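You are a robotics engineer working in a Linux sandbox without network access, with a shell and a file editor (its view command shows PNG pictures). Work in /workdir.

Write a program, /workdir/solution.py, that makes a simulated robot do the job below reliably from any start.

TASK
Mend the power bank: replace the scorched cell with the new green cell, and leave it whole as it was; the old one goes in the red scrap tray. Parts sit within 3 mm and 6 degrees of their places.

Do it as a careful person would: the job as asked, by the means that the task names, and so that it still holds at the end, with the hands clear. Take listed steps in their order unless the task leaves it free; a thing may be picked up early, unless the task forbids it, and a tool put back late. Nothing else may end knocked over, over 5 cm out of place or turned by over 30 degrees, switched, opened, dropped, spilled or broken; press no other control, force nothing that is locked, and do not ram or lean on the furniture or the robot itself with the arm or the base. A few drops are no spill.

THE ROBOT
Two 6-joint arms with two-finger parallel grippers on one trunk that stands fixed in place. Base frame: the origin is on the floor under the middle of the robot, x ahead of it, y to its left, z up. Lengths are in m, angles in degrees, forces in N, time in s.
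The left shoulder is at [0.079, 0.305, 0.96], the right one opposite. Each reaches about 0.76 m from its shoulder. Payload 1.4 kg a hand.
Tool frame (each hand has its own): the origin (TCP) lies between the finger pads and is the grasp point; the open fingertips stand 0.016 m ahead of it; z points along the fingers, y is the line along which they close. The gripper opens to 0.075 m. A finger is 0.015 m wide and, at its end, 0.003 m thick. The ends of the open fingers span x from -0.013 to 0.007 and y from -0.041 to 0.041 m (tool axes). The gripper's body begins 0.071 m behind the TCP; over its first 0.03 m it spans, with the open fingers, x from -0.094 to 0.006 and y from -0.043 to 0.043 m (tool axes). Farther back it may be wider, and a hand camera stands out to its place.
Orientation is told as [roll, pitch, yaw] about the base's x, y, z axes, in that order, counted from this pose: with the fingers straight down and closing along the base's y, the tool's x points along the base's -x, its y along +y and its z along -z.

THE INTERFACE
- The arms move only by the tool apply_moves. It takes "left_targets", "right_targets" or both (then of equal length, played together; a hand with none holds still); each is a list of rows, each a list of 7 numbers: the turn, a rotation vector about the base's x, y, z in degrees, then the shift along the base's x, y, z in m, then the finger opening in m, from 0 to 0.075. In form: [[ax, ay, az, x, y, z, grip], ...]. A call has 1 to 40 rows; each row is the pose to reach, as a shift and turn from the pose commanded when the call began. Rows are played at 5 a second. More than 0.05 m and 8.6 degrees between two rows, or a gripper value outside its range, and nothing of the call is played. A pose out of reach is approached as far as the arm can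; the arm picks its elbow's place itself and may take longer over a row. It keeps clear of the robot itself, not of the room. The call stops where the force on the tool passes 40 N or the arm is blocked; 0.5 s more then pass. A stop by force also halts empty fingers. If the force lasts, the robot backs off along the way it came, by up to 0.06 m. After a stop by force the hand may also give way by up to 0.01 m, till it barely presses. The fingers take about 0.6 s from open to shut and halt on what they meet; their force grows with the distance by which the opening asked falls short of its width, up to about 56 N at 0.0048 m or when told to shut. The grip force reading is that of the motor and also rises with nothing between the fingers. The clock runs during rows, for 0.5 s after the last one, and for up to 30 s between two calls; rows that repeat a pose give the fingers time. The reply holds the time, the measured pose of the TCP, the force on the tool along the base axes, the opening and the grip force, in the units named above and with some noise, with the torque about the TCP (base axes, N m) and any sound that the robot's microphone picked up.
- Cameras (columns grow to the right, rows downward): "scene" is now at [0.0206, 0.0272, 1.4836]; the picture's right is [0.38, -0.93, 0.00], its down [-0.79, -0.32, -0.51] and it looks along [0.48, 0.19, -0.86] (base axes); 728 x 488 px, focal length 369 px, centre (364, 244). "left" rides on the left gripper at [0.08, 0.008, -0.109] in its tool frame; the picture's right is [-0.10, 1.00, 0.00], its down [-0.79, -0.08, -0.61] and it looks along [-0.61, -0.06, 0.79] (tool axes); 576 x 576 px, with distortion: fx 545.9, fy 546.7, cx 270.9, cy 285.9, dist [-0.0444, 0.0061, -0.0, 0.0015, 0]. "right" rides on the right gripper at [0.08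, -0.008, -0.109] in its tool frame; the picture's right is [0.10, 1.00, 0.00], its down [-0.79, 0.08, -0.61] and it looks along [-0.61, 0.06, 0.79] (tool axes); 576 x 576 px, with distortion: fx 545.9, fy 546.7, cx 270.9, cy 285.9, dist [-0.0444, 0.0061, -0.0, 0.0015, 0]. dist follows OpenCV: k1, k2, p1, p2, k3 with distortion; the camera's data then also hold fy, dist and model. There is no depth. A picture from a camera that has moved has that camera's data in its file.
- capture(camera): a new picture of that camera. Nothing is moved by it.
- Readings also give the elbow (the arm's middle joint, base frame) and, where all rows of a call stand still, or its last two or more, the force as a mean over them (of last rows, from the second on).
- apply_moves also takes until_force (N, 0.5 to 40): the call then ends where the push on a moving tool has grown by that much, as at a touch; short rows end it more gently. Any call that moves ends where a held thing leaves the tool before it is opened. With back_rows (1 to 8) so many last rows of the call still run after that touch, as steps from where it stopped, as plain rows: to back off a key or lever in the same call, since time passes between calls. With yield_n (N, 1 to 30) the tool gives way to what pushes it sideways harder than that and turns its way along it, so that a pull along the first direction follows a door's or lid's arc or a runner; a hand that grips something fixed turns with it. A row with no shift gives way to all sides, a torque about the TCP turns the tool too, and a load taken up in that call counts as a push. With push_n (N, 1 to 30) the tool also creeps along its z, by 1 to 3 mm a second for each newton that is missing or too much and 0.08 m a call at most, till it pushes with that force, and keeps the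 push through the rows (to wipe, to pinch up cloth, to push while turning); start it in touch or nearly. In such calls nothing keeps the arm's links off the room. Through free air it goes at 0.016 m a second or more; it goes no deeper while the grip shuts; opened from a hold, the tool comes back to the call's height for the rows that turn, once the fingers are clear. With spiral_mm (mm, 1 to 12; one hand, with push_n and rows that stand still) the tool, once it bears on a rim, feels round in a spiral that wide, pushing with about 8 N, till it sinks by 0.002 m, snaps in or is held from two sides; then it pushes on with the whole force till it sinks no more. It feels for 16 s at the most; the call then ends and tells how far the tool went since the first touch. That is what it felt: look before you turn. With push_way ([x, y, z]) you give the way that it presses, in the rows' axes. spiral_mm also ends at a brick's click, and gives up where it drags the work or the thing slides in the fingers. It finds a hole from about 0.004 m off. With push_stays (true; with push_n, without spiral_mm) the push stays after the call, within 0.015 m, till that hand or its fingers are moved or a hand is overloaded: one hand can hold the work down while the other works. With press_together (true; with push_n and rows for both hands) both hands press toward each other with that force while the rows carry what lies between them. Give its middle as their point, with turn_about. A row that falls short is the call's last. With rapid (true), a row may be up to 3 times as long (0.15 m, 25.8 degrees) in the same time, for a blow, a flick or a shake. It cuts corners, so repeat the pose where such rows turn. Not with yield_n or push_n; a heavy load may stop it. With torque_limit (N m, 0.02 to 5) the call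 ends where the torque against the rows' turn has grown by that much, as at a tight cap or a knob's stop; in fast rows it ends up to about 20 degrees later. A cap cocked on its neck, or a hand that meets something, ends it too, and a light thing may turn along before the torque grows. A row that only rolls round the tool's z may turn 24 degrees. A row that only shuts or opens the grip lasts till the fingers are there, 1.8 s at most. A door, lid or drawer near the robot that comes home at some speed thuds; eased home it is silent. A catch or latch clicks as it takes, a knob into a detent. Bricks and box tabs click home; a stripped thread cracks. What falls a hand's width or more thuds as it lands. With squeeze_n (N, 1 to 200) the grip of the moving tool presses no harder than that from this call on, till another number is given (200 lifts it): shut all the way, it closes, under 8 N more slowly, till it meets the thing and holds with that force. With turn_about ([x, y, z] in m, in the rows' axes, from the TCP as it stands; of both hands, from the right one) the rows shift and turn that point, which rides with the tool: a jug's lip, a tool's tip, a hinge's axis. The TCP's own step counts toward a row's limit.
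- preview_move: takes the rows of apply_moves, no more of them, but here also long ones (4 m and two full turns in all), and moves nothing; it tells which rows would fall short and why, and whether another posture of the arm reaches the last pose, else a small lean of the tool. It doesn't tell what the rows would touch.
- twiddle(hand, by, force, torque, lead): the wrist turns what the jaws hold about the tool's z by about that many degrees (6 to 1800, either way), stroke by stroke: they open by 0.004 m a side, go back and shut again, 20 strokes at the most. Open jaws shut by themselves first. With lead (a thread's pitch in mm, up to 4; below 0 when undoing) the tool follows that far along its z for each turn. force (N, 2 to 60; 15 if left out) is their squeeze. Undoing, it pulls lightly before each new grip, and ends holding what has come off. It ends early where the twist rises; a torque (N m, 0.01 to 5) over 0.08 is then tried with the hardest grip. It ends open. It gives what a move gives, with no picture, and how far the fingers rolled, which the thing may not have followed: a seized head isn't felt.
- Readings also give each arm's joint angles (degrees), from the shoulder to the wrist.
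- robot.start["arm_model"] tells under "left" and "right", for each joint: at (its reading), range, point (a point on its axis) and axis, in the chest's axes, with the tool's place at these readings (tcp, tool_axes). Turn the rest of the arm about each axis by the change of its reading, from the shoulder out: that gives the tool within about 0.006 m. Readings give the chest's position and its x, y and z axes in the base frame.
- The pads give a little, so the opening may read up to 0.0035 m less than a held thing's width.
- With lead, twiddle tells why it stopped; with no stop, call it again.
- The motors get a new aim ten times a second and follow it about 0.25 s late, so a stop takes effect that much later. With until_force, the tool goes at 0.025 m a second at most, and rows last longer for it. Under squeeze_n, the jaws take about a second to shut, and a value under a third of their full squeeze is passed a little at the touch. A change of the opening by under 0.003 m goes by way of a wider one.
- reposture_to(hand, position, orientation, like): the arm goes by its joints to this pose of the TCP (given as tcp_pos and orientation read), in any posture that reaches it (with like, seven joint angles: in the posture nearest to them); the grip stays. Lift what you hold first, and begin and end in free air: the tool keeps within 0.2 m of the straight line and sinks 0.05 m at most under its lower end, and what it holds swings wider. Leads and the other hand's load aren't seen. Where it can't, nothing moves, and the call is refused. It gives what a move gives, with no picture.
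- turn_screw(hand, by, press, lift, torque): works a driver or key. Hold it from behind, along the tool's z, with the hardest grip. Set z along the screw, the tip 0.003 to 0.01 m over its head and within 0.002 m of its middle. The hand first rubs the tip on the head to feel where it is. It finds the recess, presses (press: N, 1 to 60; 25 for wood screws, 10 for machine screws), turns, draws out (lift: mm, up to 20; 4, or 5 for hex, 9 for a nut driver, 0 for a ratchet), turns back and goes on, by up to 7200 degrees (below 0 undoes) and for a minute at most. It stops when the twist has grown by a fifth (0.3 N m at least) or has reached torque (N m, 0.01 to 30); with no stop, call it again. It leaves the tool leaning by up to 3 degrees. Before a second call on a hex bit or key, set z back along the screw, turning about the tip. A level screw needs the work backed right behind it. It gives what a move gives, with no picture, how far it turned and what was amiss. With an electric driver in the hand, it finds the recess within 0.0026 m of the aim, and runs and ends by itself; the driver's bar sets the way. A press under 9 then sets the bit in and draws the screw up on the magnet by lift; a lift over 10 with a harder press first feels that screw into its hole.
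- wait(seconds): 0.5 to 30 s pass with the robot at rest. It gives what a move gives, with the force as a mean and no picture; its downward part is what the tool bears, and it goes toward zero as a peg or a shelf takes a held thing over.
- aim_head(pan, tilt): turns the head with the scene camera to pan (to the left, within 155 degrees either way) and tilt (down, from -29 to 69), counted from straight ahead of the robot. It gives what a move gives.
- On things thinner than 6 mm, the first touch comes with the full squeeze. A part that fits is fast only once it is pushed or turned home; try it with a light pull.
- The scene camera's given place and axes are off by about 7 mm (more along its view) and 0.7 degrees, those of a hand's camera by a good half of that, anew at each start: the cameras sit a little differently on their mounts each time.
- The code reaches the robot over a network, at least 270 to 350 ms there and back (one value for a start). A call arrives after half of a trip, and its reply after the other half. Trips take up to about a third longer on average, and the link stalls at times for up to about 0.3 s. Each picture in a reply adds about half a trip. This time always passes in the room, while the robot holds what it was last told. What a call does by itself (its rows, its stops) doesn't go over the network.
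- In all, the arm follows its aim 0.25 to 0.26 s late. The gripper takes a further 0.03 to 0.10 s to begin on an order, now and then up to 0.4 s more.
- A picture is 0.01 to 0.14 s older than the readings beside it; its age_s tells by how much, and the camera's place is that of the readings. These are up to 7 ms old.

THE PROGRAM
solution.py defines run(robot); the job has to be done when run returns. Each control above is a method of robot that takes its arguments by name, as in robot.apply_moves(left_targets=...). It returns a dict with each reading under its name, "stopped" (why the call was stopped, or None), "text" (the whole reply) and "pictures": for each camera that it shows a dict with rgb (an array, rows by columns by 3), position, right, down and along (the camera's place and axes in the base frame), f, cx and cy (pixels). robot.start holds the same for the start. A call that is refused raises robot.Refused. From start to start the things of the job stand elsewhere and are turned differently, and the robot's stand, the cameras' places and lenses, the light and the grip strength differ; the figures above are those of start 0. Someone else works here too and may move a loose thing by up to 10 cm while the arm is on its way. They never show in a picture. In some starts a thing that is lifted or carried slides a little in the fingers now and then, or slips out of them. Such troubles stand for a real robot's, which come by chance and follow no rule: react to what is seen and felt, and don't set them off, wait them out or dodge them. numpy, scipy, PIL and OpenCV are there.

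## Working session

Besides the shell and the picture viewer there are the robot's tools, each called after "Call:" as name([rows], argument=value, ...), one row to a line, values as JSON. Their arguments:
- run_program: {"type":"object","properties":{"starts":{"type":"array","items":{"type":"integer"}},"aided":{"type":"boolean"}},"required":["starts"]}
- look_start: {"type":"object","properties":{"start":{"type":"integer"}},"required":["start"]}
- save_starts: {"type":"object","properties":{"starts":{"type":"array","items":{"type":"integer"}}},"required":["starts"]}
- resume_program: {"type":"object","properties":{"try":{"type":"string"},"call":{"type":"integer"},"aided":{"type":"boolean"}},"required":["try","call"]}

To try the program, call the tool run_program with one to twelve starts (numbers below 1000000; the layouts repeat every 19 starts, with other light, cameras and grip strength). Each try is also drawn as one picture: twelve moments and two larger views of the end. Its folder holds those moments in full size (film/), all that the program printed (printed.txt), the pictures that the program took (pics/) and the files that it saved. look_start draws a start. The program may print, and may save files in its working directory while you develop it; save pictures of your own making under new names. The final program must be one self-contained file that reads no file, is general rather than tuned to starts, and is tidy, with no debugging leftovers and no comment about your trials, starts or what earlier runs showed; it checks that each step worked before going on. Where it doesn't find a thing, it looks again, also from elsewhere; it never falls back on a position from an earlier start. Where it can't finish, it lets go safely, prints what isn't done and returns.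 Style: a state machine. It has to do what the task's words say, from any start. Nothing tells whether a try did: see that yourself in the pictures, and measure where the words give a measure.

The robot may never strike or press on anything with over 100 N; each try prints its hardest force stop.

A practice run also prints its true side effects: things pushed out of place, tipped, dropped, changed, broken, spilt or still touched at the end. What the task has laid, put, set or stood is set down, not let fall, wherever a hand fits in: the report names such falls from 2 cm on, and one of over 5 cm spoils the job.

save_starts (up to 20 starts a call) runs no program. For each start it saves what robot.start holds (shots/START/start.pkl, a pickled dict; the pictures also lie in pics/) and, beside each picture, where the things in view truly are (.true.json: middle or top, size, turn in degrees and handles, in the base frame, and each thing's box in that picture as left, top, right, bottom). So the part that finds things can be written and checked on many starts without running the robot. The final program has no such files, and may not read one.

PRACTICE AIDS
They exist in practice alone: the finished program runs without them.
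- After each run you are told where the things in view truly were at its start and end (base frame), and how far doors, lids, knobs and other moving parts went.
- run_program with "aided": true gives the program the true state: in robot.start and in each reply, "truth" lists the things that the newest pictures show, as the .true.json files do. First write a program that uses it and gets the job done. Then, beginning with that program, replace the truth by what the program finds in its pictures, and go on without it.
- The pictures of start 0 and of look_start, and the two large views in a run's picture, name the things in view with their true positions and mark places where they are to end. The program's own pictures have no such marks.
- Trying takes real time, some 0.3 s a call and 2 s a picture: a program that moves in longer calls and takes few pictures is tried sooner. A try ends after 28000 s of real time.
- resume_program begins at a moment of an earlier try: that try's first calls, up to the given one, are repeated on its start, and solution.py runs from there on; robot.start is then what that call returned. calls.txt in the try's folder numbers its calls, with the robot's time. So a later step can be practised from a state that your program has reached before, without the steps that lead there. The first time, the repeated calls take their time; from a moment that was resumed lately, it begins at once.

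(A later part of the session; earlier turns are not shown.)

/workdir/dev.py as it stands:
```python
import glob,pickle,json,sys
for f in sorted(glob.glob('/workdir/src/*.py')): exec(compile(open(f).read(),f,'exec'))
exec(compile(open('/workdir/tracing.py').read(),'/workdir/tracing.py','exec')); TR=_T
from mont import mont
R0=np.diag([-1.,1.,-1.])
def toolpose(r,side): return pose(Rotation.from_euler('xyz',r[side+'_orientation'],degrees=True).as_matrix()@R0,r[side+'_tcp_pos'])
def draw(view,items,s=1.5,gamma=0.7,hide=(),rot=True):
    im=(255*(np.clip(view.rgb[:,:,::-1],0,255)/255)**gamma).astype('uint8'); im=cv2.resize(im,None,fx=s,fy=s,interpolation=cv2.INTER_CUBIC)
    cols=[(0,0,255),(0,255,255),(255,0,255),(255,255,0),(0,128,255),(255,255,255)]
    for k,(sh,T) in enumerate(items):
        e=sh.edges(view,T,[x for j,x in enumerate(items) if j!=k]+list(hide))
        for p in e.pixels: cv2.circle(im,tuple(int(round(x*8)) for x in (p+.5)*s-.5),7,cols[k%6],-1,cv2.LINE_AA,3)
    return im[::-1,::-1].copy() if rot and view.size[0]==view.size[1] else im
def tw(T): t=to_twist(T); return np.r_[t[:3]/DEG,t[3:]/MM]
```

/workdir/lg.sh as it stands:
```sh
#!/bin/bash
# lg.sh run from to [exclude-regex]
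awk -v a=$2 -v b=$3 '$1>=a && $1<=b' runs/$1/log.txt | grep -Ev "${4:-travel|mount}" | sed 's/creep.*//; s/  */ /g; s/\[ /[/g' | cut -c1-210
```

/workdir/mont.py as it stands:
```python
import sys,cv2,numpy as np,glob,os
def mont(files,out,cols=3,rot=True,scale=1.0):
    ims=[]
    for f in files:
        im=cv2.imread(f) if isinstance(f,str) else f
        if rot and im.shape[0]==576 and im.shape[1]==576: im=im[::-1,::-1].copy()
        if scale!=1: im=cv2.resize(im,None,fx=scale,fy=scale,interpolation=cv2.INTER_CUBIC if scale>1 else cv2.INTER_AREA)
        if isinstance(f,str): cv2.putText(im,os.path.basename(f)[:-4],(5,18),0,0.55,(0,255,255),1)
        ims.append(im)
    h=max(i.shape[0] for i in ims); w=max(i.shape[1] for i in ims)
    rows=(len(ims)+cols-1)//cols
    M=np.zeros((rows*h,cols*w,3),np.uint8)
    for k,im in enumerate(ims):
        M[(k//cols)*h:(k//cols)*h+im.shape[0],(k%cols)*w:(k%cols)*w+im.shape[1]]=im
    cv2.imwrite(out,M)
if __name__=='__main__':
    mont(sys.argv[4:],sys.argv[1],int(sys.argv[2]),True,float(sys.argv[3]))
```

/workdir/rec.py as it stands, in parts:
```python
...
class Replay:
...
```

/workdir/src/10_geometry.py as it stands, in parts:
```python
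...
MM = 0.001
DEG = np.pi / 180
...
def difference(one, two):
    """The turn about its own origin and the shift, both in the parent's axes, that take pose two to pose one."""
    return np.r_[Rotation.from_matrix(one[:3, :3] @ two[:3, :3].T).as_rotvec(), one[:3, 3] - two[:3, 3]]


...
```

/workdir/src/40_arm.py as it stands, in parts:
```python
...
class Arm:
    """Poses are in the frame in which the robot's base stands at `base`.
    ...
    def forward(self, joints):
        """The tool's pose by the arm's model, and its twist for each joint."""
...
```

Call:
run_program(starts=[1,2,3,5,6,7,10,11,15,16,17,18], aided=true)

```text
start 1: the program ran to its end; ended at 533 s after 252 calls; force stops 0; side effects: none; picture: runs/010_start1/film.png
truly, at the start (base frame, m): new green cell middle [0.495, 0.121, 0.763], turned 28.0 degrees; blue cover middle [0.48, -0.03, 0.807], turned -90.0 degrees; red scrap tray top [0.354, -0.076, 0.734], turned 15.0 degrees; red scrap tray middle [0.354, -0.076, 0.742], turned 15.0 degrees; white cell holder middle [0.41, -0.21, 0.739], turned -90.0 degrees; silver lens adapter middle [0.465, 0.475, 0.742], turned -90.0 degrees
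truly, at the end (base frame, m): green cell middle [0.48, 0.002, 0.783], turned -90.0 degrees; green cell middle [0.48, -0.019, 0.783], turned -90.0 degrees; new green cell middle [0.48, -0.04, 0.783], turned 28.0 degrees; green cell middle [0.48, -0.061, 0.783], turned -90.0 degrees; orange contact bridge middle [0.48, -0.03, 0.82], turned -90.0 degrees; charging board middle [0.48, -0.03, 0.834], turned -90.0 degrees; blue cover middle [0.48, -0.03, 0.807], turned -90.0 degrees; scorched cell middle [0.355, -0.075, 0.767], turned -85.0 degrees; red scrap tray top [0.354, -0.076, 0.734], turned 15.0 degrees; white cell holder middle [0.41, -0.21, 0.739], turned -90.0 degrees; silver lens adapter middle [0.465, 0.475, 0.742], turned -90.0 degrees; zoom lens middle [0.465, 0.555, 0.776], turned -90.0 degrees; red column knob middle [0.55, 0.475, 0.739], turned -90.0 degrees; red scrap tray middle [0.354, -0.076, 0.742], turned 15.0 degrees; blue camera middle [0.55, 0.555, 0.75], turned -90.0 degrees; small monitor middle [0.645, 0.435, 0.775], turned -90.0 degrees
insert: the contact bridge does not go in
The power bank is mended.

start 2: the program ran to its end; ended at 221 s after 112 calls; force stops 0; side effects: none; picture: runs/010_start2/film.png
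truly, at the start (base frame, m): new green cell middle [0.457, 0.403, 0.763], turned 137.0 degrees; blue cover middle [0.431, 0.247, 0.807], turned -45.0 degrees; red scrap tray top [0.233, 0.332, 0.734], turned -45.0 degrees; red scrap tray middle [0.233, 0.332, 0.742], turned -45.0 degrees; silver lens adapter middle [0.064, 0.594, 0.742], turned -45.0 degrees; power bank leaflet middle [0.584, 0.496, 0.863], turned -53.0 degrees; zoom lens middle [0.007, 0.651, 0.776], turned -45.0 degrees; white cell holder middle [0.509, 0.071, 0.739], turned -45.0 degrees
truly, at the end (base frame, m): green cell middle [0.409, 0.27, 0.783], turned -45.0 degrees; green cell middle [0.424, 0.255, 0.783], turned -45.0 degrees; new green cell middle [0.457, 0.403, 0.763], turned 137.0 degrees; green cell middle [0.454, 0.225, 0.783], turned -45.0 degrees; orange contact bridge middle [0.333, 0.411, 0.734], turned -45.0 degrees; charging board middle [0.333, 0.411, 0.747], turned -45.0 degrees; blue cover middle [0.34, 0.153, 0.769], turned -45.0 degrees; scorched cell middle [0.439, 0.24, 0.783], turned -45.0 degrees; red scrap tray top [0.233, 0.332, 0.734], turned -45.0 degrees; white cell holder middle [0.509, 0.071, 0.739], turned -45.0 degrees; red scrap tray middle [0.233, 0.332, 0.742], turned -45.0 degrees; power bank leaflet middle [0.584, 0.496, 0.863], turned -53.0 degrees
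grasp: the fingers did not close on the contact bridge
grasp: the fingers did not close on the contact bridge
grasp: the fingers did not close on the contact bridge
grasp: the fingers did not close on the contact bridge
grasp: the fingers did not close on the contact bridge
Not done: putting the contact bridge on the table.
Not done: putting the scorched cell in the scrap tray.
Not done: putting the new cell in the power bank.
Not done: putting the contact bridge in the power bank.
Not done: putting the charging board in the power bank.
Not done: putting the cover in the power bank.

start 3: the program ran to its end; ended at 480 s after 227 calls; force stops 0; side effects: none; picture: runs/010_start3/film.png
truly, at the start (base frame, m): new green cell middle [0.29, -0.147, 0.763], turned 127.0 degrees; blue cover middle [0.48, -0.03, 0.807], turned -90.0 degrees; red scrap tray top [0.4, 0.17, 0.734], turned -90.0 degrees; red scrap tray middle [0.4, 0.17, 0.742], turned -90.0 degrees; white cell holder middle [0.41, -0.21, 0.739], turned -90.0 degrees; power bank leaflet middle [0.693, -0.106, 0.863], turned -70.0 degrees
truly, at the end (base frame, m): blue cover middle [0.48, -0.03, 0.807], turned -90.0 degrees; scorched cell middle [0.4, 0.172, 0.767], turned -130.0 degrees; red scrap tray top [0.4, 0.17, 0.734], turned -90.0 degrees; white cell holder middle [0.41, -0.21, 0.739], turned -90.0 degrees; red scrap tray middle [0.4, 0.17, 0.742], turned -90.0 degrees; silver lens adapter middle [0.465, 0.475, 0.742], turned -90.0 degrees; zoom lens middle [0.465, 0.555, 0.776], turned -90.0 degrees; red column knob middle [0.55, 0.475, 0.739], turned -90.0 degrees; blue camera middle [0.55, 0.555, 0.75], turned -90.0 degrees; small monitor middle [0.645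, 0.435, 0.775], turned -90.0 degrees
The power bank is mended.

start 5: the program ran to its end; ended at 661 s after 324 calls; force stops 0; side effects: none; picture: runs/010_start5/film.png
truly, at the start (base frame, m): new green cell middle [0.48, -0.171, 0.763], turned -26.0 degrees; blue cover middle [0.48, -0.03, 0.807], turned -90.0 degrees; red scrap tray top [0.4, 0.17, 0.734], turned -90.0 degrees; white cell holder middle [0.41, -0.21, 0.739], turned -90.0 degrees; red scrap tray middle [0.4, 0.17, 0.742], turned -90.0 degrees; power bank leaflet middle [0.66, -0.032, 0.863], turned -84.0 degrees
truly, at the end (base frame, m): new green cell middle [0.48, -0.041, 0.783], turned -27.0 degrees; blue cover middle [0.48, -0.03, 0.807], turned -90.0 degrees; scorched cell middle [0.4, 0.146, 0.767], turned -90.0 degrees; red scrap tray top [0.4, 0.17, 0.734], turned -90.0 degrees; white cell holder middle [0.41, -0.21, 0.739], turned -90.0 degrees; red scrap tray middle [0.4, 0.17, 0.742], turned -90.0 degrees; silver lens adapter middle [0.465, 0.475, 0.742], turned -90.0 degrees; zoom lens middle [0.465, 0.555, 0.776], turned -90.0 degrees; red column knob middle [0.55, 0.475, 0.739], turned -90.0 degrees; blue camera middle [0.55, 0.555, 0.75], turned -90.0 degrees; small monitor middle [0.645, 0.435, 0.775], turned -90.0 degrees
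insert: the new cell does not go in
insert: the new cell does not go in
insert: the charging board does not go in
The power bank is mended.

start 6: the program ran to its end; ended at 336 s after 159 calls; force stops 0; side effects: none; picture: runs/010_start6/film.png
truly, at the start (base frame, m): new green cell middle [0.43, 0.131, 0.763], turned 168.0 degrees; blue cover middle [0.431, 0.247, 0.807], turned -45.0 degrees; red scrap tray top [0.233, 0.332, 0.734], turned -45.0 degrees; red scrap tray middle [0.233, 0.332, 0.742], turned -45.0 degrees; small monitor middle [0.219, 0.693, 0.775], turned -45.0 degrees; wooden monitor holder middle [0.219, 0.693, 0.739], turned -45.0 degrees; power bank leaflet middle [0.635, 0.406, 0.863], turned -64.0 degrees; white cell holder middle [0.509, 0.071, 0.739], turned -45.0 degrees
truly, at the end (base frame, m): orange contact bridge middle [0.249, 0.21, 0.734], turned -46.0 degrees; charging board middle [0.333, 0.2, 0.738], turned -44.0 degrees; blue cover middle [0.417, 0.432, 0.769], turned -45.0 degrees; scorched cell middle [0.232, 0.33, 0.767], turned -84.0 degrees; red scrap tray top [0.233, 0.332, 0.734], turned -45.0 degrees; red scrap tray middle [0.233, 0.332, 0.742], turned -45.0 degrees; white cell holder middle [0.509, 0.071, 0.739], turned -45.0 degrees; power bank leaflet middle [0.635, 0.406, 0.863], turned -64.0 degrees
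insert: the new cell does not go in
approach: the contact bridge is not where it was
choose: neither hand can put the contact bridge in the power bank
choose: neither hand can put the contact bridge in the power bank
choose: neither hand can put the contact bridge in the power bank
choose: neither hand can put the contact bridge in the power bank
Not done: putting the contact bridge in the power bank.
Not done: putting the charging board in the power bank.
Not done: putting the cover in the power bank.

start 7: the program ran to its end; ended at 436 s after 211 calls; force stops 0; side effects: none; picture: runs/010_start7/film.png
truly, at the start (base frame, m): new green cell middle [0.33, 0.456, 0.763], turned 105.0 degrees; blue cover middle [0.396, 0.354, 0.807], turned -45.0 degrees; red scrap tray top [0.198, 0.438, 0.734], turned -45.0 degrees; red scrap tray middle [0.198, 0.438, 0.742], turned -45.0 degrees; white cell holder middle [0.474, 0.177, 0.739], turned -45.0 degrees; power bank leaflet middle [0.583, 0.602, 0.863], turned -40.0 degrees
truly, at the end (base frame, m): blue cover middle [0.396, 0.354, 0.807], turned -45.0 degrees; scorched cell middle [0.216, 0.446, 0.767], turned -44.0 degrees; red scrap tray top [0.198, 0.439, 0.734], turned -45.0 degrees; red scrap tray middle [0.198, 0.439, 0.742], turned -45.0 degrees; small monitor middle [0.184, 0.799, 0.775], turned -45.0 degrees; zoom lens middle [-0.028, 0.757, 0.776], turned -45.0 degrees
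The power bank is mended.

start 10: the program ran to its end; ended at 214 s after 94 calls; force stops 0; side effects: none; picture: runs/010_start10/film.png
truly, at the start (base frame, m): new green cell middle [0.606, 0.275, 0.763], turned 98.0 degrees; blue cover middle [0.502, 0.247, 0.807], turned -45.0 degrees; red scrap tray top [0.457, 0.122, 0.734], turned 162.0 degrees; red scrap tray middle [0.457, 0.122, 0.742], turned 162.0 degrees; zoom lens middle [0.078, 0.651, 0.776], turned -45.0 degrees; power bank leaflet middle [0.651, 0.487, 0.863], turned -41.0 degrees; white cell holder middle [0.58, 0.071, 0.739], turned -45.0 degrees
truly, at the end (base frame, m): green cell middle [0.48, 0.27, 0.783], turned -45.0 degrees; green cell middle [0.495, 0.255, 0.783], turned -45.0 degrees; new green cell middle [0.606, 0.275, 0.763], turned 98.0 degrees; green cell middle [0.524, 0.225, 0.783], turned -45.0 degrees; orange contact bridge middle [0.34, 0.363, 0.734], turned -45.0 degrees; charging board middle [0.459, 0.419, 0.738], turned -45.0 degrees; blue cover middle [0.314, 0.247, 0.769], turned -45.0 degrees; scorched cell middle [0.459, 0.123, 0.767], turned -38.0 degrees; red scrap tray top [0.458, 0.122, 0.734], turned 162.0 degrees; red scrap tray middle [0.458, 0.122, 0.742], turned 162.0 degrees; white cell holder middle [0.58, 0.071, 0.739], turned -45.0 degrees; power bank leaflet middle [0.651, 0.487, 0.863], turned -41.0 degrees
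choose: neither hand can put the new cell in the power bank
choose: neither hand can put the new cell in the power bank
choose: neither hand can put the new cell in the power bank
choose: neither hand can put the new cell in the power bank
choose: neither hand can put the new cell in the power bank
Not done: putting the new cell in the power bank.
Not done: putting the contact bridge in the power bank.
Not done: putting the charging board in the power bank.
Not done: putting the cover in the power bank.

start 11: the program ran to its end; ended at 222 s after 99 calls; force stops 0; side effects: none; picture: runs/010_start11/film.png
truly, at the start (base frame, m): new green cell middle [0.489, 0.32, 0.763], turned -81.0 degrees; blue cover middle [0.431, 0.247, 0.807], turned -45.0 degrees; red scrap tray top [0.353, 0.195, 0.734], turned -60.0 degrees; red scrap tray middle [0.353, 0.195, 0.742], turned -60.0 degrees; power bank leaflet middle [0.556, 0.483, 0.863], turned -43.0 degrees; small monitor middle [0.219, 0.693, 0.775], turned -45.0 degrees; white cell holder middle [0.509, 0.071, 0.739], turned -45.0 degrees
truly, at the end (base frame, m): green cell middle [0.409, 0.27, 0.783], turned -45.0 degrees; green cell middle [0.424, 0.255, 0.783], turned -45.0 degrees; new green cell middle [0.489, 0.32, 0.763], turned -81.0 degrees; green cell middle [0.454, 0.225, 0.783], turned -45.0 degrees; orange contact bridge middle [0.296, 0.383, 0.734], turned -45.0 degrees; charging board middle [0.378, 0.419, 0.738], turned -45.0 degrees; blue cover middle [0.421, 0.03, 0.769], turned -45.0 degrees; scorched cell middle [0.353, 0.195, 0.767], turned -40.0 degrees; red scrap tray top [0.353, 0.195, 0.734], turned -60.0 degrees; power bank leaflet middle [0.556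, 0.483, 0.863], turned -43.0 degrees; red scrap tray middle [0.353, 0.195, 0.742], turned -60.0 degrees; white cell holder middle [0.509, 0.071, 0.739], turned -45.0 degrees; small monitor middle [0.219, 0.693, 0.775], turned -45.0 degrees; wooden monitor holder middle [0.219, 0.693, 0.739], turned -45.0 degrees
approach: the new cell is not where it was
choose: neither hand can put the new cell in the power bank
choose: neither hand can put the new cell in the power bank
choose: neither hand can put the new cell in the power bank
choose: neither hand can put the new cell in the power bank
Not done: putting the new cell in the power bank.
Not done: putting the contact bridge in the power bank.
Not done: putting the charging board in the power bank.
Not done: putting the cover in the power bank.

start 15: the program ran to its end; ended at 621 s after 298 calls; force stops 0; side effects: none; picture: runs/010_start15/film.png
truly, at the start (base frame, m): new green cell middle [0.449, -0.176, 0.763], turned 121.0 degrees; blue cover middle [0.53, -0.18, 0.807], turned -90.0 degrees; red scrap tray top [0.45, 0.02, 0.734], turned -90.0 degrees; red scrap tray middle [0.45, 0.02, 0.742], turned -90.0 degrees; white cell holder middle [0.46, -0.36, 0.739], turned -90.0 degrees
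truly, at the end (base frame, m): new green cell middle [0.53, -0.19, 0.783], turned 150.0 degrees; blue cover middle [0.53, -0.18, 0.807], turned -90.0 degrees; scorched cell middle [0.45, 0.022, 0.767], turned -90.0 degrees; red scrap tray top [0.45, 0.02, 0.734], turned -90.0 degrees; zoom lens middle [0.515, 0.405, 0.776], turned -90.0 degrees; silver lens adapter middle [0.515, 0.325, 0.742], turned -90.0 degrees; white cell holder middle [0.46, -0.36, 0.739], turned -90.0 degrees; red column knob middle [0.6, 0.325, 0.739], turned -90.0 degrees; blue camera middle [0.6, 0.405, 0.75], turned -90.0 degrees; focus arm middle [0.556, 0.51, 0.744], turned -90.0 degrees; red scrap tray middle [0.45, 0.02, 0.742], turned -90.0 degrees
insert: the new cell does not go in
insert: the new cell does not go in
insert: the new cell does not go in
The power bank is mended.

start 16: the program ran to its end; ended at 72 s after 28 calls; force stops 0; side effects: none; picture: runs/010_start16/film.png
truly, at the start (base frame, m): new green cell middle [0.624, 0.029, 0.763], turned 75.0 degrees; blue cover middle [0.502, 0.247, 0.807], turned -45.0 degrees; red scrap tray top [0.453, 0.131, 0.734], turned -78.0 degrees; red scrap tray middle [0.453, 0.131, 0.742], turned -78.0 degrees; white cell holder middle [0.58, 0.071, 0.739], turned -45.0 degrees; red column knob middle [0.195, 0.654, 0.739], turned -45.0 degrees
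truly, at the end (base frame, m): green cell middle [0.48, 0.27, 0.783], turned -45.0 degrees; green cell middle [0.495, 0.255, 0.783], turned -45.0 degrees; new green cell middle [0.624, 0.029, 0.763], turned 75.0 degrees; green cell middle [0.524, 0.225, 0.783], turned -45.0 degrees; orange contact bridge middle [0.502, 0.247, 0.82], turned -45.0 degrees; charging board middle [0.502, 0.247, 0.834], turned -45.0 degrees; blue cover middle [0.526, 0.343, 0.745], turned -45.0 degrees; scorched cell middle [0.51, 0.24, 0.783], turned -45.0 degrees; red scrap tray top [0.453, 0.131, 0.734], turned -78.0 degrees; small monitor middle [0.29, 0.693, 0.775], turned -45.0 degrees; wooden monitor holder middle [0.29, 0.693, 0.739], turned -45.0 degrees; focus arm middle [0.032, 0.753, 0.744], turned -45.0 degrees
carry_over: the left arm was stopped: stopped in row 25 (left hand): the held thing left the tool; the commanded pose is now the measured one
choose: neither hand can put the cover on the table
choose: neither hand can put the cover on the table
choose: neither hand can put the cover on the table
choose: neither hand can put the cover on the table
Not done: putting the cover on the table.
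Not done: putting the charging board on the table.
Not done: putting the contact bridge on the table.
Not done: putting the scorched cell in the scrap tray.
Not done: putting the new cell in the power bank.
Not done: putting the contact bridge in the power bank.
Not done: putting the charging board in the power bank.
Not done: putting the cover in the power bank.

start 17: the program ran to its end; ended at 505 s after 233 calls; force stops 0; side effects: pb cell2 is still touched; picture: runs/010_start17/film.png
truly, at the start (base frame, m): new green cell middle [0.405, -0.122, 0.763], turned -22.0 degrees; blue cover middle [0.48, -0.13, 0.807], turned -90.0 degrees; red scrap tray top [0.4, 0.07, 0.734], turned -90.0 degrees; white cell holder middle [0.41, -0.31, 0.739], turned -90.0 degrees; red scrap tray middle [0.4, 0.07, 0.742], turned -90.0 degrees; power bank leaflet middle [0.668, -0.146, 0.863], turned -93.0 degrees
truly, at the end (base frame, m): green cell middle [0.48, -0.098, 0.783], turned -90.0 degrees; green cell middle [0.48, -0.119, 0.783], turned -90.0 degrees; new green cell middle [0.483, -0.141, 0.808], turned 37.0 degrees; green cell middle [0.48, -0.162, 0.783], turned -90.0 degrees; orange contact bridge middle [0.501, -0.315, 0.734], turned -91.0 degrees; charging board middle [0.32, -0.277, 0.738], turned -90.0 degrees; blue cover middle [0.304, -0.129, 0.769], turned -90.0 degrees; scorched cell middle [0.402, 0.074, 0.767], turned -90.0 degrees; red scrap tray top [0.4, 0.07, 0.734], turned -90.0 degrees; power bank leaflet middle [0.668, -0.146, 0.863], turned -93.0 degrees; white cell holder middle [0.41, -0.31, 0.739], turned -90.0 degrees; red scrap tray middle [0.4, 0.07, 0.742], turned -90.0 degrees; zoom lens middle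 [0.465, 0.455, 0.776], turned -90.0 degrees; silver lens adapter middle [0.465, 0.375, 0.742], turned -90.0 degrees; red column knob middle [0.55, 0.375, 0.739], turned -90.0 degrees; blue camera middle [0.55, 0.455, 0.75], turned -90.0 degrees
insert: the new cell does not go in
insert: the new cell does not go in
insert: the new cell does not go in
insert: the new cell does not go in
insert: the new cell does not go in
Not done: putting the new cell in the power bank.
Not done: putting the contact bridge in the power bank.
Not done: putting the charging board in the power bank.
Not done: putting the cover in the power bank.

start 18: the program ran to its end; ended at 232 s after 110 calls; force stops 0; side effects: none; picture: runs/010_start18/film.png
truly, at the start (base frame, m): blue cover middle [0.431, 0.318, 0.807], turned -45.0 degrees; red scrap tray top [0.233, 0.403, 0.734], turned -45.0 degrees; red scrap tray middle [0.233, 0.403, 0.742], turned -45.0 degrees; silver lens adapter middle [0.064, 0.665, 0.742], turned -45.0 degrees; zoom lens middle [0.007, 0.721, 0.776], turned -45.0 degrees; wooden monitor holder middle [0.219, 0.764, 0.739], turned -45.0 degrees; blue camera middle [0.067, 0.781, 0.75], turned -45.0 degrees; white cell holder middle [0.509, 0.141, 0.739], turned -45.0 degrees; focus arm middle [-0.038, 0.824, 0.744], turned -45.0 degrees; grey monitor bracket middle [0.095, 0.881, 0.741], turned -45.0 degrees
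truly, at the end (base frame, m): green cell middle [0.409, 0.34, 0.783], turned -45.0 degrees; green cell middle [0.424, 0.326, 0.783], turned -45.0 degrees; new green cell middle [0.482, 0.334, 0.763], turned -37.0 degrees; green cell middle [0.454, 0.296, 0.783], turned -45.0 degrees; orange contact bridge middle [0.456, 0.032, 0.734], turned -44.0 degrees; charging board middle [0.383, 0.49, 0.738], turned -45.0 degrees; blue cover middle [0.354, 0.211, 0.769], turned -45.0 degrees; scorched cell middle [0.234, 0.402, 0.767], turned -65.0 degrees; red scrap tray top [0.233, 0.403, 0.734], turned -45.0 degrees; red scrap tray middle [0.233, 0.403, 0.742], turned -45.0 degrees; zoom lens middle [0.007, 0.721, 0.776], turned -45.0 degrees; power bank leaflet middle [0.584, 0.557, 0.863], turned -52.0 degrees
search: the new cell is not to be seen
search: the new cell is not to be seen
search: the new cell is not to be seen
search: the new cell is not to be seen
search: the new cell is not to be seen
Not done: putting the new cell in the power bank.
Not done: putting the contact bridge in the power bank.
Not done: putting the charging board in the power bank.
Not done: putting the cover in the power bank.
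```

```bash
cd /workdir; ./lg.sh 010_start16 8 28 "mount|next_step"; echo; ./lg.sh 010_start2 30 42 "mount|next_step|travel"; echo; grep -h "hold " runs/010_*/log.txt | sed 's/  */ /g; s/\[ /[/g' | python -c "
import sys,re,numpy as np
for l in sys.stdin:
    v=[np.array(x.split(),float) for x in re.findall(r'\[(.*?)\]',l)]
    if len(v)>3 and (np.abs(v[1][:3]).max()>4.6 or int(l.split()[-1])>4): print(l[:200].strip())
" | head -30
```

```text
 8 vise 0.83 268 corr [0.24 0. 0.3 -0.02 -0.31 -0.36] 
 8 travel left 0.0 [34.34 34.34 34.76]
 9 mv l 17 t 27.6 [-36.4 21.6 168.2] F [-1.0, -0.3, -0.1] gap 75.0 0.0 
 10 vise 0.77 248 corr [-0.13 0.1 0. -0.11 0.65 0.42] 
 10 == choose cover on the table cpu 5
 10 plan cover 2.11 left tool z [0.26 0. -0.97] goal [0. 0. 0. -136. 116. 0.]
 10 == approach cover on the table cpu 6
 10 travel left 0.0 [35.19 30.2 32.02]
 11 mv l 12 t 32.9 [-37.1 -0. 155.4] F [1.5, 0.6, -1.1] gap 52.0 0.0 
 12 vise 0.84 233 corr [0.07 -0.04 -0. 0.27 -0.16 -0.58] 
 13 mv l 7 t 36.1 [-13.1 0.2 118.4] F [-0.5, 0.8, 0.1] gap 52.0 0.1 
 14 vise 0.83 232 corr [-0.03 -0.04 -0.04 0.34 0.04 0.08] 
 15 mv l 3 t 38.3 [-4.6 -0.7 105.7] F [-1.5, 0.1, 0.2] gap 52.0 0.1 
 16 mv l 2 t 39.5 [-4.1 1.1 105.8] F [0.7, 1.0, 0.3] gap 52.0 0.1 
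 17 mv l 2 t 40.7 [-5.5 -0.6 104.3] F [-0.7, 0.6, 0.8] gap 52.0 0.1 
 18 mv l 2 t 41.9 [-5.1 -0.5 104.4] F [-0.6, 0.6, -0.5] gap 52.0 0.0 
 18 == grasp cover on the table cpu 7
 19 mv l 5 t 44.5 [-4.8 -0.5 104.4] F [-0.1, 0.0, 0.1] gap 29.5 31.0 
 19 == lift cover on the table cpu 7
 20 mv l 32 t 51.8 [-4.8 -0.7 194.2] F [-0.2, 0.3, -0.9] gap 29.5 31.7 heard: pop
 21 hold cover 0.8 [-0.03 0.01 0.02 -0.31 0.1 -0.1 ] 0.8 [-0.03 0. 0.01 -0.31 0.1 -0.1 ] mid [0.23 -0.61 167.06] TRUE [-0.71 -0.71 166. ] yaw 0.0 tilt 0
 21 vise 0.74 17 corr [-0. 0.14 -0.02 -0.33 -0.04 -0.26] 
 21 == carry_over cover on the table cpu 8
 21 travel left 0.12 [16.03 16.03 20. ]
 22 mv l 25 t 59.3 [-138.7 118.1 101.4] F [0.3, 0.4, -0.6] gap 0.0 7.6 stopped in row 25 (left hand): the held thing left the tool; the commanded pose is now the measured one heard: thud
 22 == recover cover on the table cpu 9
 23 mv l 2 t 60.5 [-139.3 118.5 101.4] F [0.4, -0.3, -0.6] gap 0.0 7.6 
 24 mv l 5 t 62.7 [-139.3 118.5 101.4] F [0.1, 0.1, -0.2] gap 52.1 0.2 
 25 mv l 8 t 65.2 [-165.5 119.1 145.2] F [3.8, 3.0, 0.5] gap 52.1 0.0 
 25 == search cover on the table cpu 9
 25 travel left 0.0 [126.32 124.71 124.71]
 26 mv l 21 t 70.4 [-345. -52.8 283.3] F [0.4, 0.5, -0.5] gap 52.1 0.1 
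 28 head vise 0.7 89.1
 28 measure cover True 0.94 20 [0.02 -0.42 0.02 -1.42 0.1 -1.24] mid [-49.91 85.3 14.94] TRUE [-50.91 84.85 15. ] yaw 0.0 tilt 90
 28 == choose cover on the table cpu 10
 28 == recover cover on the table cpu 11
 28 == choose cover on the table cpu 11
 28 == recover cover on the table cpu 12
 28 == choose cover on the table cpu 12
 28 == recover cover on the table cpu 13
 28 == choose cover on the table cpu 13
 28 == give_up cover on the table cpu 15
 28 == report cover on the table cpu 15

 30 vise 0.86 184 corr [0.42 -0.06 0.01 0.04 0.24 -1.43] 
 30 measure cover True 0.91 154 [0.02 0.37 0.33 -0.06 0.84 -1.7 ] mid [1.67 -130.67 39.29] TRUE [2.12 -130.81 39. ] yaw 0.0 tilt 0
 30 verify [0.26 -0.24 0.31 1.84 1.51 0.14]
 30 == choose charging board on the table cpu 9
 30 plan charging board 3.87 left tool z [0.26 0. -0.97] goal [0. 0. 0. -184. 48. 0.]
 30 == approach charging board on the table cpu 11
 31 mv l 13 t 74.1 [-34.8 1. 162.5] F [0.1, 0.5, -0.4] gap 43.5 0.0 
 32 vise 0.8 382 corr [-0.01 -0.19 0.06 -0.83 0.23 -0.2 ] 
 33 mv l 7 t 77.2 [-12.6 -2.6 127.1] F [-0.5, -0.5, -1.2] gap 43.5 0.1 
 34 mv l 2 t 78.5 [-12.2 -0.2 126.8] F [0.3, 0.2, 0.8] gap 43.5 0.1 
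 35 vise 0.78 414 corr [-0.06 -0.11 -0.03 -0.2 -0.36 -0.07] 
 36 mv l 3 t 80.7 [-5. 0.4 115.6] F [-2.3, 0.8, 1.3] gap 43.5 0.0 
 37 mv l 2 t 81.9 [-4.2 0.6 114.6] F [1.2, 0.2, 0.3] gap 43.5 0.1 
 38 mv l 2 t 83.1 [-6.5 -1.2 111.4] F [1.3, 0.9, 0.5] gap 43.5 0.0 
 39 mv l 2 t 84.3 [-6.8 -1.9 112.7] F [-1.3, 0.6, 0.0] gap 43.5 0.0 
 40 mv l 2 t 85.5 [-4.5 0.1 114.7] F [-1.0, 0.8, -0.6] gap 43.5 0.0 
 41 mv l 2 t 86.8 [-4.5 0.1 114.8] F [-0.6, 0.1, 0.0] gap 43.5 0.1 
 42 mv l 2 t 88.0 [-4.7 0.9 114.8] F [1.0, -0.8, -0.3] gap 43.5 0.2 

127 hold new cell 0.57 [-0.31 0.03 0.2 0.08 -0.16 -0.15] 0.63 [-0.19 9.31 0.23 -1.55 -0.21 1.65] mid [9.68 -0.55 78.83] TRUE [11. 0. 79.] yaw 241.0 tilt 0
136 hold new cell 0.6 [-0.25 0. 0.16 0.05 -0.11 -0.11] 0.65 [0.16 8.2 -0.17 -1.39 0.06 1.92] mid [10.65 0.53 79.47] TRUE [12. 1. 80.] yaw 241.0 tilt 1
155 hold new cell 0.6 [-0.02 -0.11 -0. 0.07 -0.07 -0.16] 0.69 [0.39 9.43 -0.23 -1.32 0.03 1.41] mid [10.35 0.2 81.1 ] TRUE [11. 0. 82.] yaw 241.0 tilt 0
173 hold new cell 0.6 [-0.11 -0.11 0.06 0.13 -0.09 -0.19] 0.65 [0.42 9.51 -0.3 -1.47 0.08 1.69] mid [10.92 -0.62 80.6 ] TRUE [12. 0. 81.] yaw 240.0 tilt 0
189 hold new cell 0.59 [0.04 -0.06 -0.05 0.07 -0.09 -0.22] 0.66 [0.57 9.48 -0.4 -1.41 0.14 1.49] mid [10.51 0.06 81.37] TRUE [12. 0. 82.] yaw 240.0 tilt 0
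121 hold new cell 0.56 [-0.83 -0.18 0.16 -0.33 0.11 0.38] 0.57 [-1.49 -5. 0.29 0.53 -0.19 -1.01] mid [10.44 -0.3 80.12] TRUE [12. 0. 81.] yaw 128.0 tilt 0
130 hold new cell 0.57 [-0.27 -0.25 0.01 -0.32 0.04 0.36] 0.57 [-0.85 -12.27 0.27 0.12 -0.31 0.28] mid [9.42 0.25 80.92] TRUE [11. 1. 82.] yaw 128.0 tilt 1
150 hold new cell 0.54 [-0.93 -0.24 0.2 -0.31 0.07 0.41] 0.52 [-2.12 -8.91 0.57 2.14 -0.55 -2.16] mid [9.92 -0.38 81.04] TRUE [12. 1. 83.] yaw 128.0 tilt 0
153 hold new cell 0.56 [-0.08 -0.19 -0.03 -0.26 0.06 0.33] 0.6 [-1.22 -8.87 0.49 2.83 -0.74 -2.91] mid [10.19 0.54 81.14] TRUE [12. 2. 83.] yaw 128.0 tilt 1
168 hold new cell 0.53 [0.13 0.1 0. 0.22 -0.08 -0.26] 0.55 [-2.26 -9.53 0.7 2.63 -0.67 -2.56] mid [10.85 0.77 80.7 ] TRUE [13. 1. 83.] yaw 128.0 tilt 0
177 hold new cell 0.5 [-0.6 0.04 0.17 0.04 0.04 0.01] 0.57 [-2.3 -9.15 0.72 3.23 -0.8 -3.4 ] mid [10.02 -0.49 80.65] TRUE [12. 0. 83.] yaw 128.0 tilt 0
179 hold new cell 0.52 [-0.07 -0.11 0. -0.09 0.08 0.07] 0.55 [-1.86 -10.16 0.63 2.88 -0.77 -3.04] mid [10.63 -0.36 80.51] TRUE [13. 0. 83.] yaw 128.0 tilt 0
201 hold new cell 0.51 [-0.57 0.08 0.17 0.05 -0.04 0.02] 0.56 [0.01 -5.62 0.11 0.9 -0.33 -1.24] mid [11.05 -1.28 81.14] TRUE [13. -1. 83.] yaw 128.0 tilt 1
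204 hold new cell 0.55 [0.59 0.28 -0.11 0.29 -0.06 -0.41] 0.6 [-1.62 -9.32 0.55 2.93 -0.72 -3.1 ] mid [10.7 0.92 81.03] TRUE [12. 1. 83.] yaw 128.0 tilt 0
211 hold new cell 0.54 [-0.94 -0.23 0.2 -0.32 0.07 0.4 ] 0.48 [-1.48 -5.82 0.28 0.72 -0.14 -1.18] mid [9.8 -0.43 80.42] TRUE [12. 1. 82.] yaw 128.0 tilt 0
227 hold new cell 0.51 [-0.51 0.04 0.15 0.09 -0.01 -0.01] 0.51 [-1.32 -5.35 0.23 0.96 -0.17 -1.28] mid [10.93 -0.29 80.94] TRUE [13. 1. 83.] yaw 127.0 tilt 0
115 hold new cell 0.69 [0.18 0.15 0.03 0.32 0. -0.46] 0.68 [-0.85 -4.89 0.08 0.77 -0.1 -1.46] mid [10.86 -0.53 80.88] TRUE [12. 0. 83.] yaw 217.0 tilt 0
130 hold new cell 0.64 [0.12 -0.14 0.04 -0.12 0.02 0.17] 0.63 [0.34 -4.88 0.03 0.86 0.05 -1.28] mid [10.34 -0.09 81.01] TRUE [8.49 0. 83. ] yaw 213.0 tilt 1
146 hold new cell 0.62 [-0.12 -0.04 0.05 0.05 0.04 -0.07] 0.63 [0.31 -4.61 0.01 1.14 0.17 -1.66] mid [10.42 0.61 80.23] TRUE [8.49 1.41 82. ] yaw 213.0 tilt 1
115 hold new cell 0.65 [-0.25 0.01 0.13 -0.21 -0.02 0.32] 0.59 [0.52 -5.98 -0. -0.68 -0.07 0.76] mid [11.44 -0.04 80.94] TRUE [9.9 -0. 83. ] yaw 149.0 tilt 1
119 hold new cell 0.63 [0.01 -0.01 0.04 -0.12 0.01 0.18] 0.58 [1.15 -6.81 -0.06 -1.05 -0.06 1.29] mid [10.62 0.22 80.13] TRUE [8.49 -0. 83. ] yaw 150.0 tilt 1
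```

```bash
cd /workdir && ./lg.sh 010_start2 43 56 "mount|next_step|travel|vise"; for r in 6 10 11 18; do echo "-- $r"; grep -E "measure (new|contact)" runs/010_start$r/log.txt | sed 's/  */ /g; s/\[ /[/g' | grep -v "0. 0. 90" | head -5|cut -c1-180; done; ls runs/010_start17/f01*.jpg runs/010_start6/f01[45]*.jpg | tr '\n' ' ' | sed 's#runs/010_start##g'
```

```text
 43 mv l 2 t 89.3 [-5.2 0.4 112.7] F [2.9, 0.4, 0.8] gap 43.5 0.0 
 43 == grasp charging board on the table cpu 12
 44 mv l 5 t 91.9 [-5.6 -0.1 110.7] F [-0.2, -0.6, -0.5] gap 21.3 31.4 
 44 == lift charging board on the table cpu 12
 45 mv l 10 t 94.8 [-5.7 -1.1 132.5] F [-0.2, -1.3, -1.0] gap 21.3 31.1 heard: pop
 46 hold charging board 0.81 [-0.72 -0.08 0.18 -0.28 -0.01 -0.4 ] 0.81 [-0.88 -0.07 0.21 -0.27 -0.02 -0.42] mid [-0.04 -1.02 125.4 ] TRUE [-0.71 -0.71 125. ] yaw 0.0 tilt 1
 46 == carry_over charging board on the table cpu 12
 47 mv l 30 t 103.6 [-190.4 49.1 34.5] F [0.4, -1.3, -0.2] gap 21.3 31.2 
 48 hold charging board 0.81 [-0. 0.2 0.03 0.39 0.04 -0.58] 0.81 [-0.04 0.25 0.04 0.48 0.05 -0.72] mid [-185.21 49.15 27.93] TRUE [-185.26 48.08 27. ] yaw 0.0 tilt 1
 48 == set_down charging board on the table cpu 14
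 49 mv l 4 t 106.2 [-189.9 48.8 25. ] F [-1.9, -0.4, 7.0] gap 21.3 31.5 
 50 mv l 2 t 107.4 [-189.9 48.8 24.8] F [-1.2, -0.8, 8.7] gap 21.3 31.1 
 51 mv l 2 t 108.6 [-189.7 48.7 24.6] F [-0.4, -0.3, 9.9] gap 21.3 30.7 
 52 mv l 2 t 109.8 [-189.7 48.9 24.3] F [-1.4, 0.4, 12.0] gap 21.3 30.8 
 53 mv l 2 t 111.0 [-189.8 48.8 24.2] F [-1.1, -0.3, 14.2] gap 21.3 31.4 
 54 mv l 2 t 112.3 [-189.3 48.7 24.1] F [0.2, -0.2, 13.0] gap 21.3 30.8 
 55 mv l 2 t 113.5 [-189.3 48.6 23.8] F [-1.8, -0.2, 16.5] gap 21.3 31.4 
 56 mv l 2 t 114.7 [-189.1 48.4 23.7] F [-2.0, 0.2, 17.6] gap 21.3 31.1 
-- 6
 4 measure new cell True 0.84 10 [0.01 -0.01 0.13 -1.01 1.1 0.01] mid [81.86 -83.82 32.61] TRUE [81.32 -82.73 33. ] yaw 213.0 tilt 0
 74 measure contact bridge True 0.93 217 [-0.42 0.32 -0. -1.13 0.44 0.58] mid [-4.33 -160.19 4.09] TRUE [-4.95 -159.1 4. ] yaw 0.0 tilt 0
 103 measure new cell True 0.74 74 [0.21 -0.38 -0.01 0.22 0.97 -0.96] mid [81.86 -82.97 31.64] TRUE [81.32 -82.73 33. ] yaw 213.0 tilt 0
 105 measure new cell True 0.69 80 [0.1 0.1 -0.02 0.84 0.11 -0.86] mid [82.76 -82.91 30.79] TRUE [81.32 -82.73 33. ] yaw 213.0 tilt 0
 155 measure new cell True 0.82 54 [0.18 -0.64 -0.13 -1.1 0.23 0.23] mid [10.62 0.48 51.87] TRUE [9.9 1.41 53. ] yaw 213.0 tilt 0
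-- 10
 4 measure new cell True 0.91 3 [-1.18 0.01 0. 0.1 0.02 -1.46] mid [52.17 98.39 9.03] TRUE [53.74 93.34 33. ] yaw 143.0 tilt 0
 71 measure contact bridge True 0.89 188 [-0.22 -0.11 -0.06 0.56 -0.28 -0.68] mid [-196.11 -32.13 4.53] TRUE [-196.58 -32.53 4. ] yaw 0.0 tilt 0
-- 11
 4 measure new cell True 0.52 3 [0. 0.01 -0.05 0.78 -0.11 0. ] mid [-13.79 75.02 32.6 ] TRUE [-10.61 92.63 33. ] yaw -36.0 tilt 0
 70 measure contact bridge True 0.93 209 [-0.21 0.86 -0.24 -0.43 -0.14 0.11] mid [-191.79 -0.06 5.84] TRUE [-191.63 0.71 4. ] yaw 0.0 tilt 0
 97 measure new cell False 0.16 15 [0.03 0.01 -0. -0.45 1.4 0.07] mid [-14.24 76.41 32.67] TRUE [-10.61 92.63 33. ] yaw -36.0 tilt 0
 99 measure new cell True 0.52 29 [0.73 0.02 -0. 0.07 0.01 -2.57] mid [14.41 91.75 9.06] TRUE [-10.61 92.63 33. ] yaw -36.0 tilt 0
-- 18
 72 measure contact bridge True 0.92 199 [-0.77 0.35 1.34 -1.16 1.35 -4.31] mid [219.5 -186.4 5.23] TRUE [219.91 -184.55 4. ] yaw 1.0 tilt 0
17/f0100.jpg 17/f0102.jpg 17/f0108.jpg 17/f0110.jpg 17/f0115.jpg 17/f0121.jpg 17/f0130.jpg 17/f0139.jpg 17/f0148.jpg 17/f0150.jpg 17/f0153.jpg 17/f0163.jpg 17/f0168.jpg 17/f0177.jpg 17/f0179.jpg 17/f0188.jpg 6/f0144.jpg 6/f0146.jpg 6/f0155.jpg 6/f0157.jpg 6/f0159.jpg 
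```

```bash
cd /workdir && ./lg.sh 010_start6 156 160 "mount|next_step|travel|==" ; python mont.py v/m.png 3 0.68 runs/010_start17/f0{102,108,115,130}.jpg runs/010_start6/f0{146,157}.jpg
```

```text
 156 mv l 18 t 333.4 [-41. -159.3 70.7] F [0.3, -0.4, 0.6] gap 44.0 0.0 
 157 vise 0.82 14 corr [0.29 -0.16 -0.01 0.38 0.57 0.69] 
 157 measure contact bridge False 0.15 30 [0.02 -0.01 -1.34 -3.57 2.43 -0.14] mid [-7.9 -157.76 3.94] TRUE [-102.53 -154.86 4. ] yaw -1.0 tilt 0
 158 mv l 2 t 335.5 [-48.9 -159.5 77. ] F [-2.4, -0.5, -0.1] gap 44.0 0.0 
 159 vise 0.82 19 corr [0.13 -0.05 0.18 -0.36 0.68 0.35] 
 159 measure contact bridge True 0.98 49 [-0.01 -0.07 1.31 -12.81 -1.99 0.06] mid [-101.56 -156.07 4.49] TRUE [-102.53 -154.86 4. ] yaw -1.0 tilt 0
```

View /workdir/v/m.png

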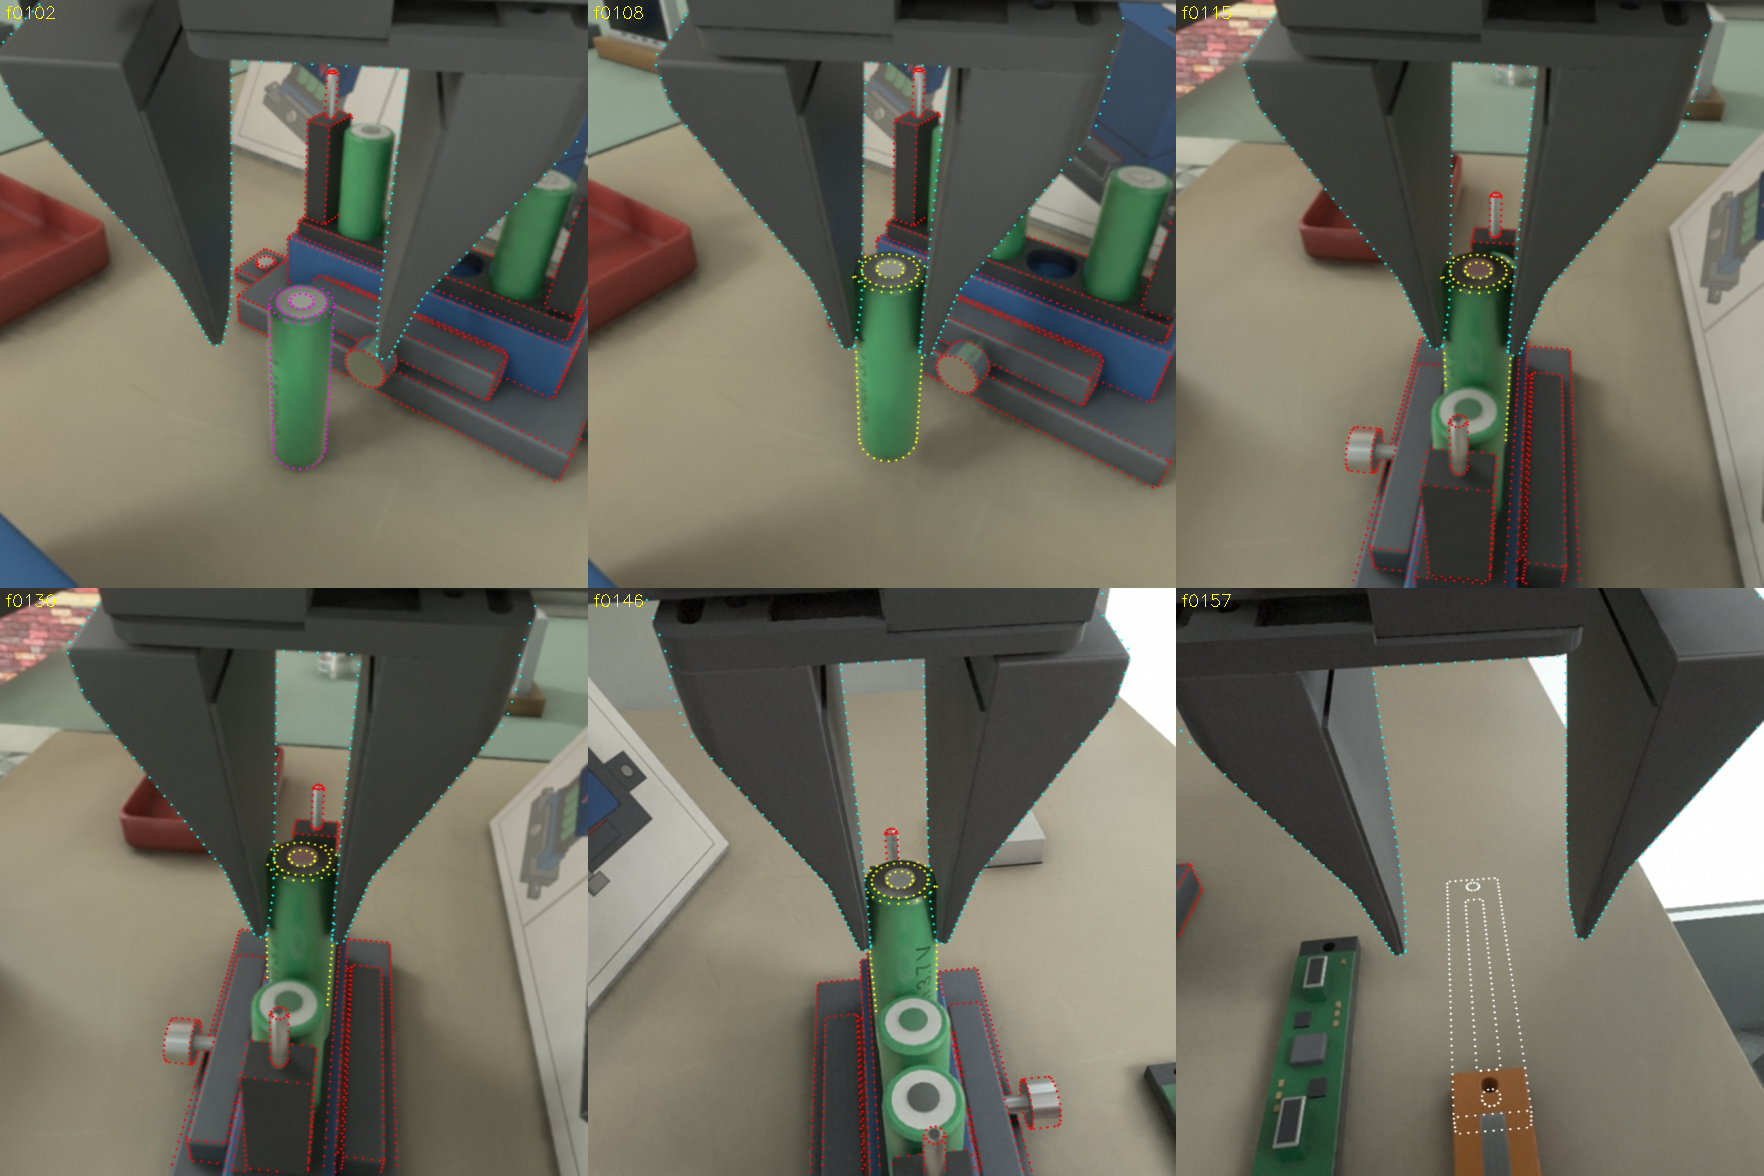

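```bash
cd /workdir && export OMP_NUM_THREADS=1 OPENBLAS_NUM_THREADS=1; cat > t.py <<'E'
from dev import *
from rec import *
# residuals between pose reading and FK(angle reading)
for p,side in (('runs/010_start3','right'),('runs/010_start7','left'),('runs/010_start15','right')):
    r=Replay(p+'/rec.pkl'); a=Arm(r,side); E=[];C=[]
    for name,kw,d in r.log:
        if name=='apply_moves':
            q=np.radians(d[side+'_joint angles'])[a.used]; e=difference(toolpose(d,side),a.forward(q)[0]); E.append(np.r_[e[:3]/DEG,e[3:]/MM]); C.append(np.r_[d['chest position'],d['chest axes'][0]])
    print(np.mean(E,0),np.std(E,0),np.std(C,0)*1000)
    o='left' if side=='right' else 'right'
    P=np.array([np.r_[np.array(d[o+'_tcp_pos'])*1000,d[o+'_orientation'],d[o+'_joint angles']] for name,kw,d in r.log[20:] if name=='apply_moves']); print('  idle std',P.std(0))
E
python t.py
```

```text
[-0.    0.01 -0.01 -0.14  0.15  0.03] [0.05 0.05 0.05 0.26 0.25 0.27] [0.01 0.   0.   0.   0.   0.01]
  idle std [0.07 0.07 0.06 0.05 0.07 0.05 0.03 0.05 0.   0.05 0.05 0.04 0.05]
[-0.01  0.    0.   -0.08 -0.12  0.03] [0.04 0.06 0.05 0.26 0.23 0.25] [0.03 0.06 0.   0.   0.   0.04]
  idle std [0.19 0.11 0.29 0.03 0.02 0.05 0.   0.06 0.   0.04 0.08 0.   0.05]
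[ 0.01 -0.   -0.    0.06  0.04 -0.34] [0.04 0.05 0.05 0.24 0.26 0.26] [0.01 0.   0.   0.   0.   0.02]
  idle std [0.1  0.06 0.08 0.04 0.04 0.   0.02 0.04 0.   0.   0.05 0.05 0.03]
```

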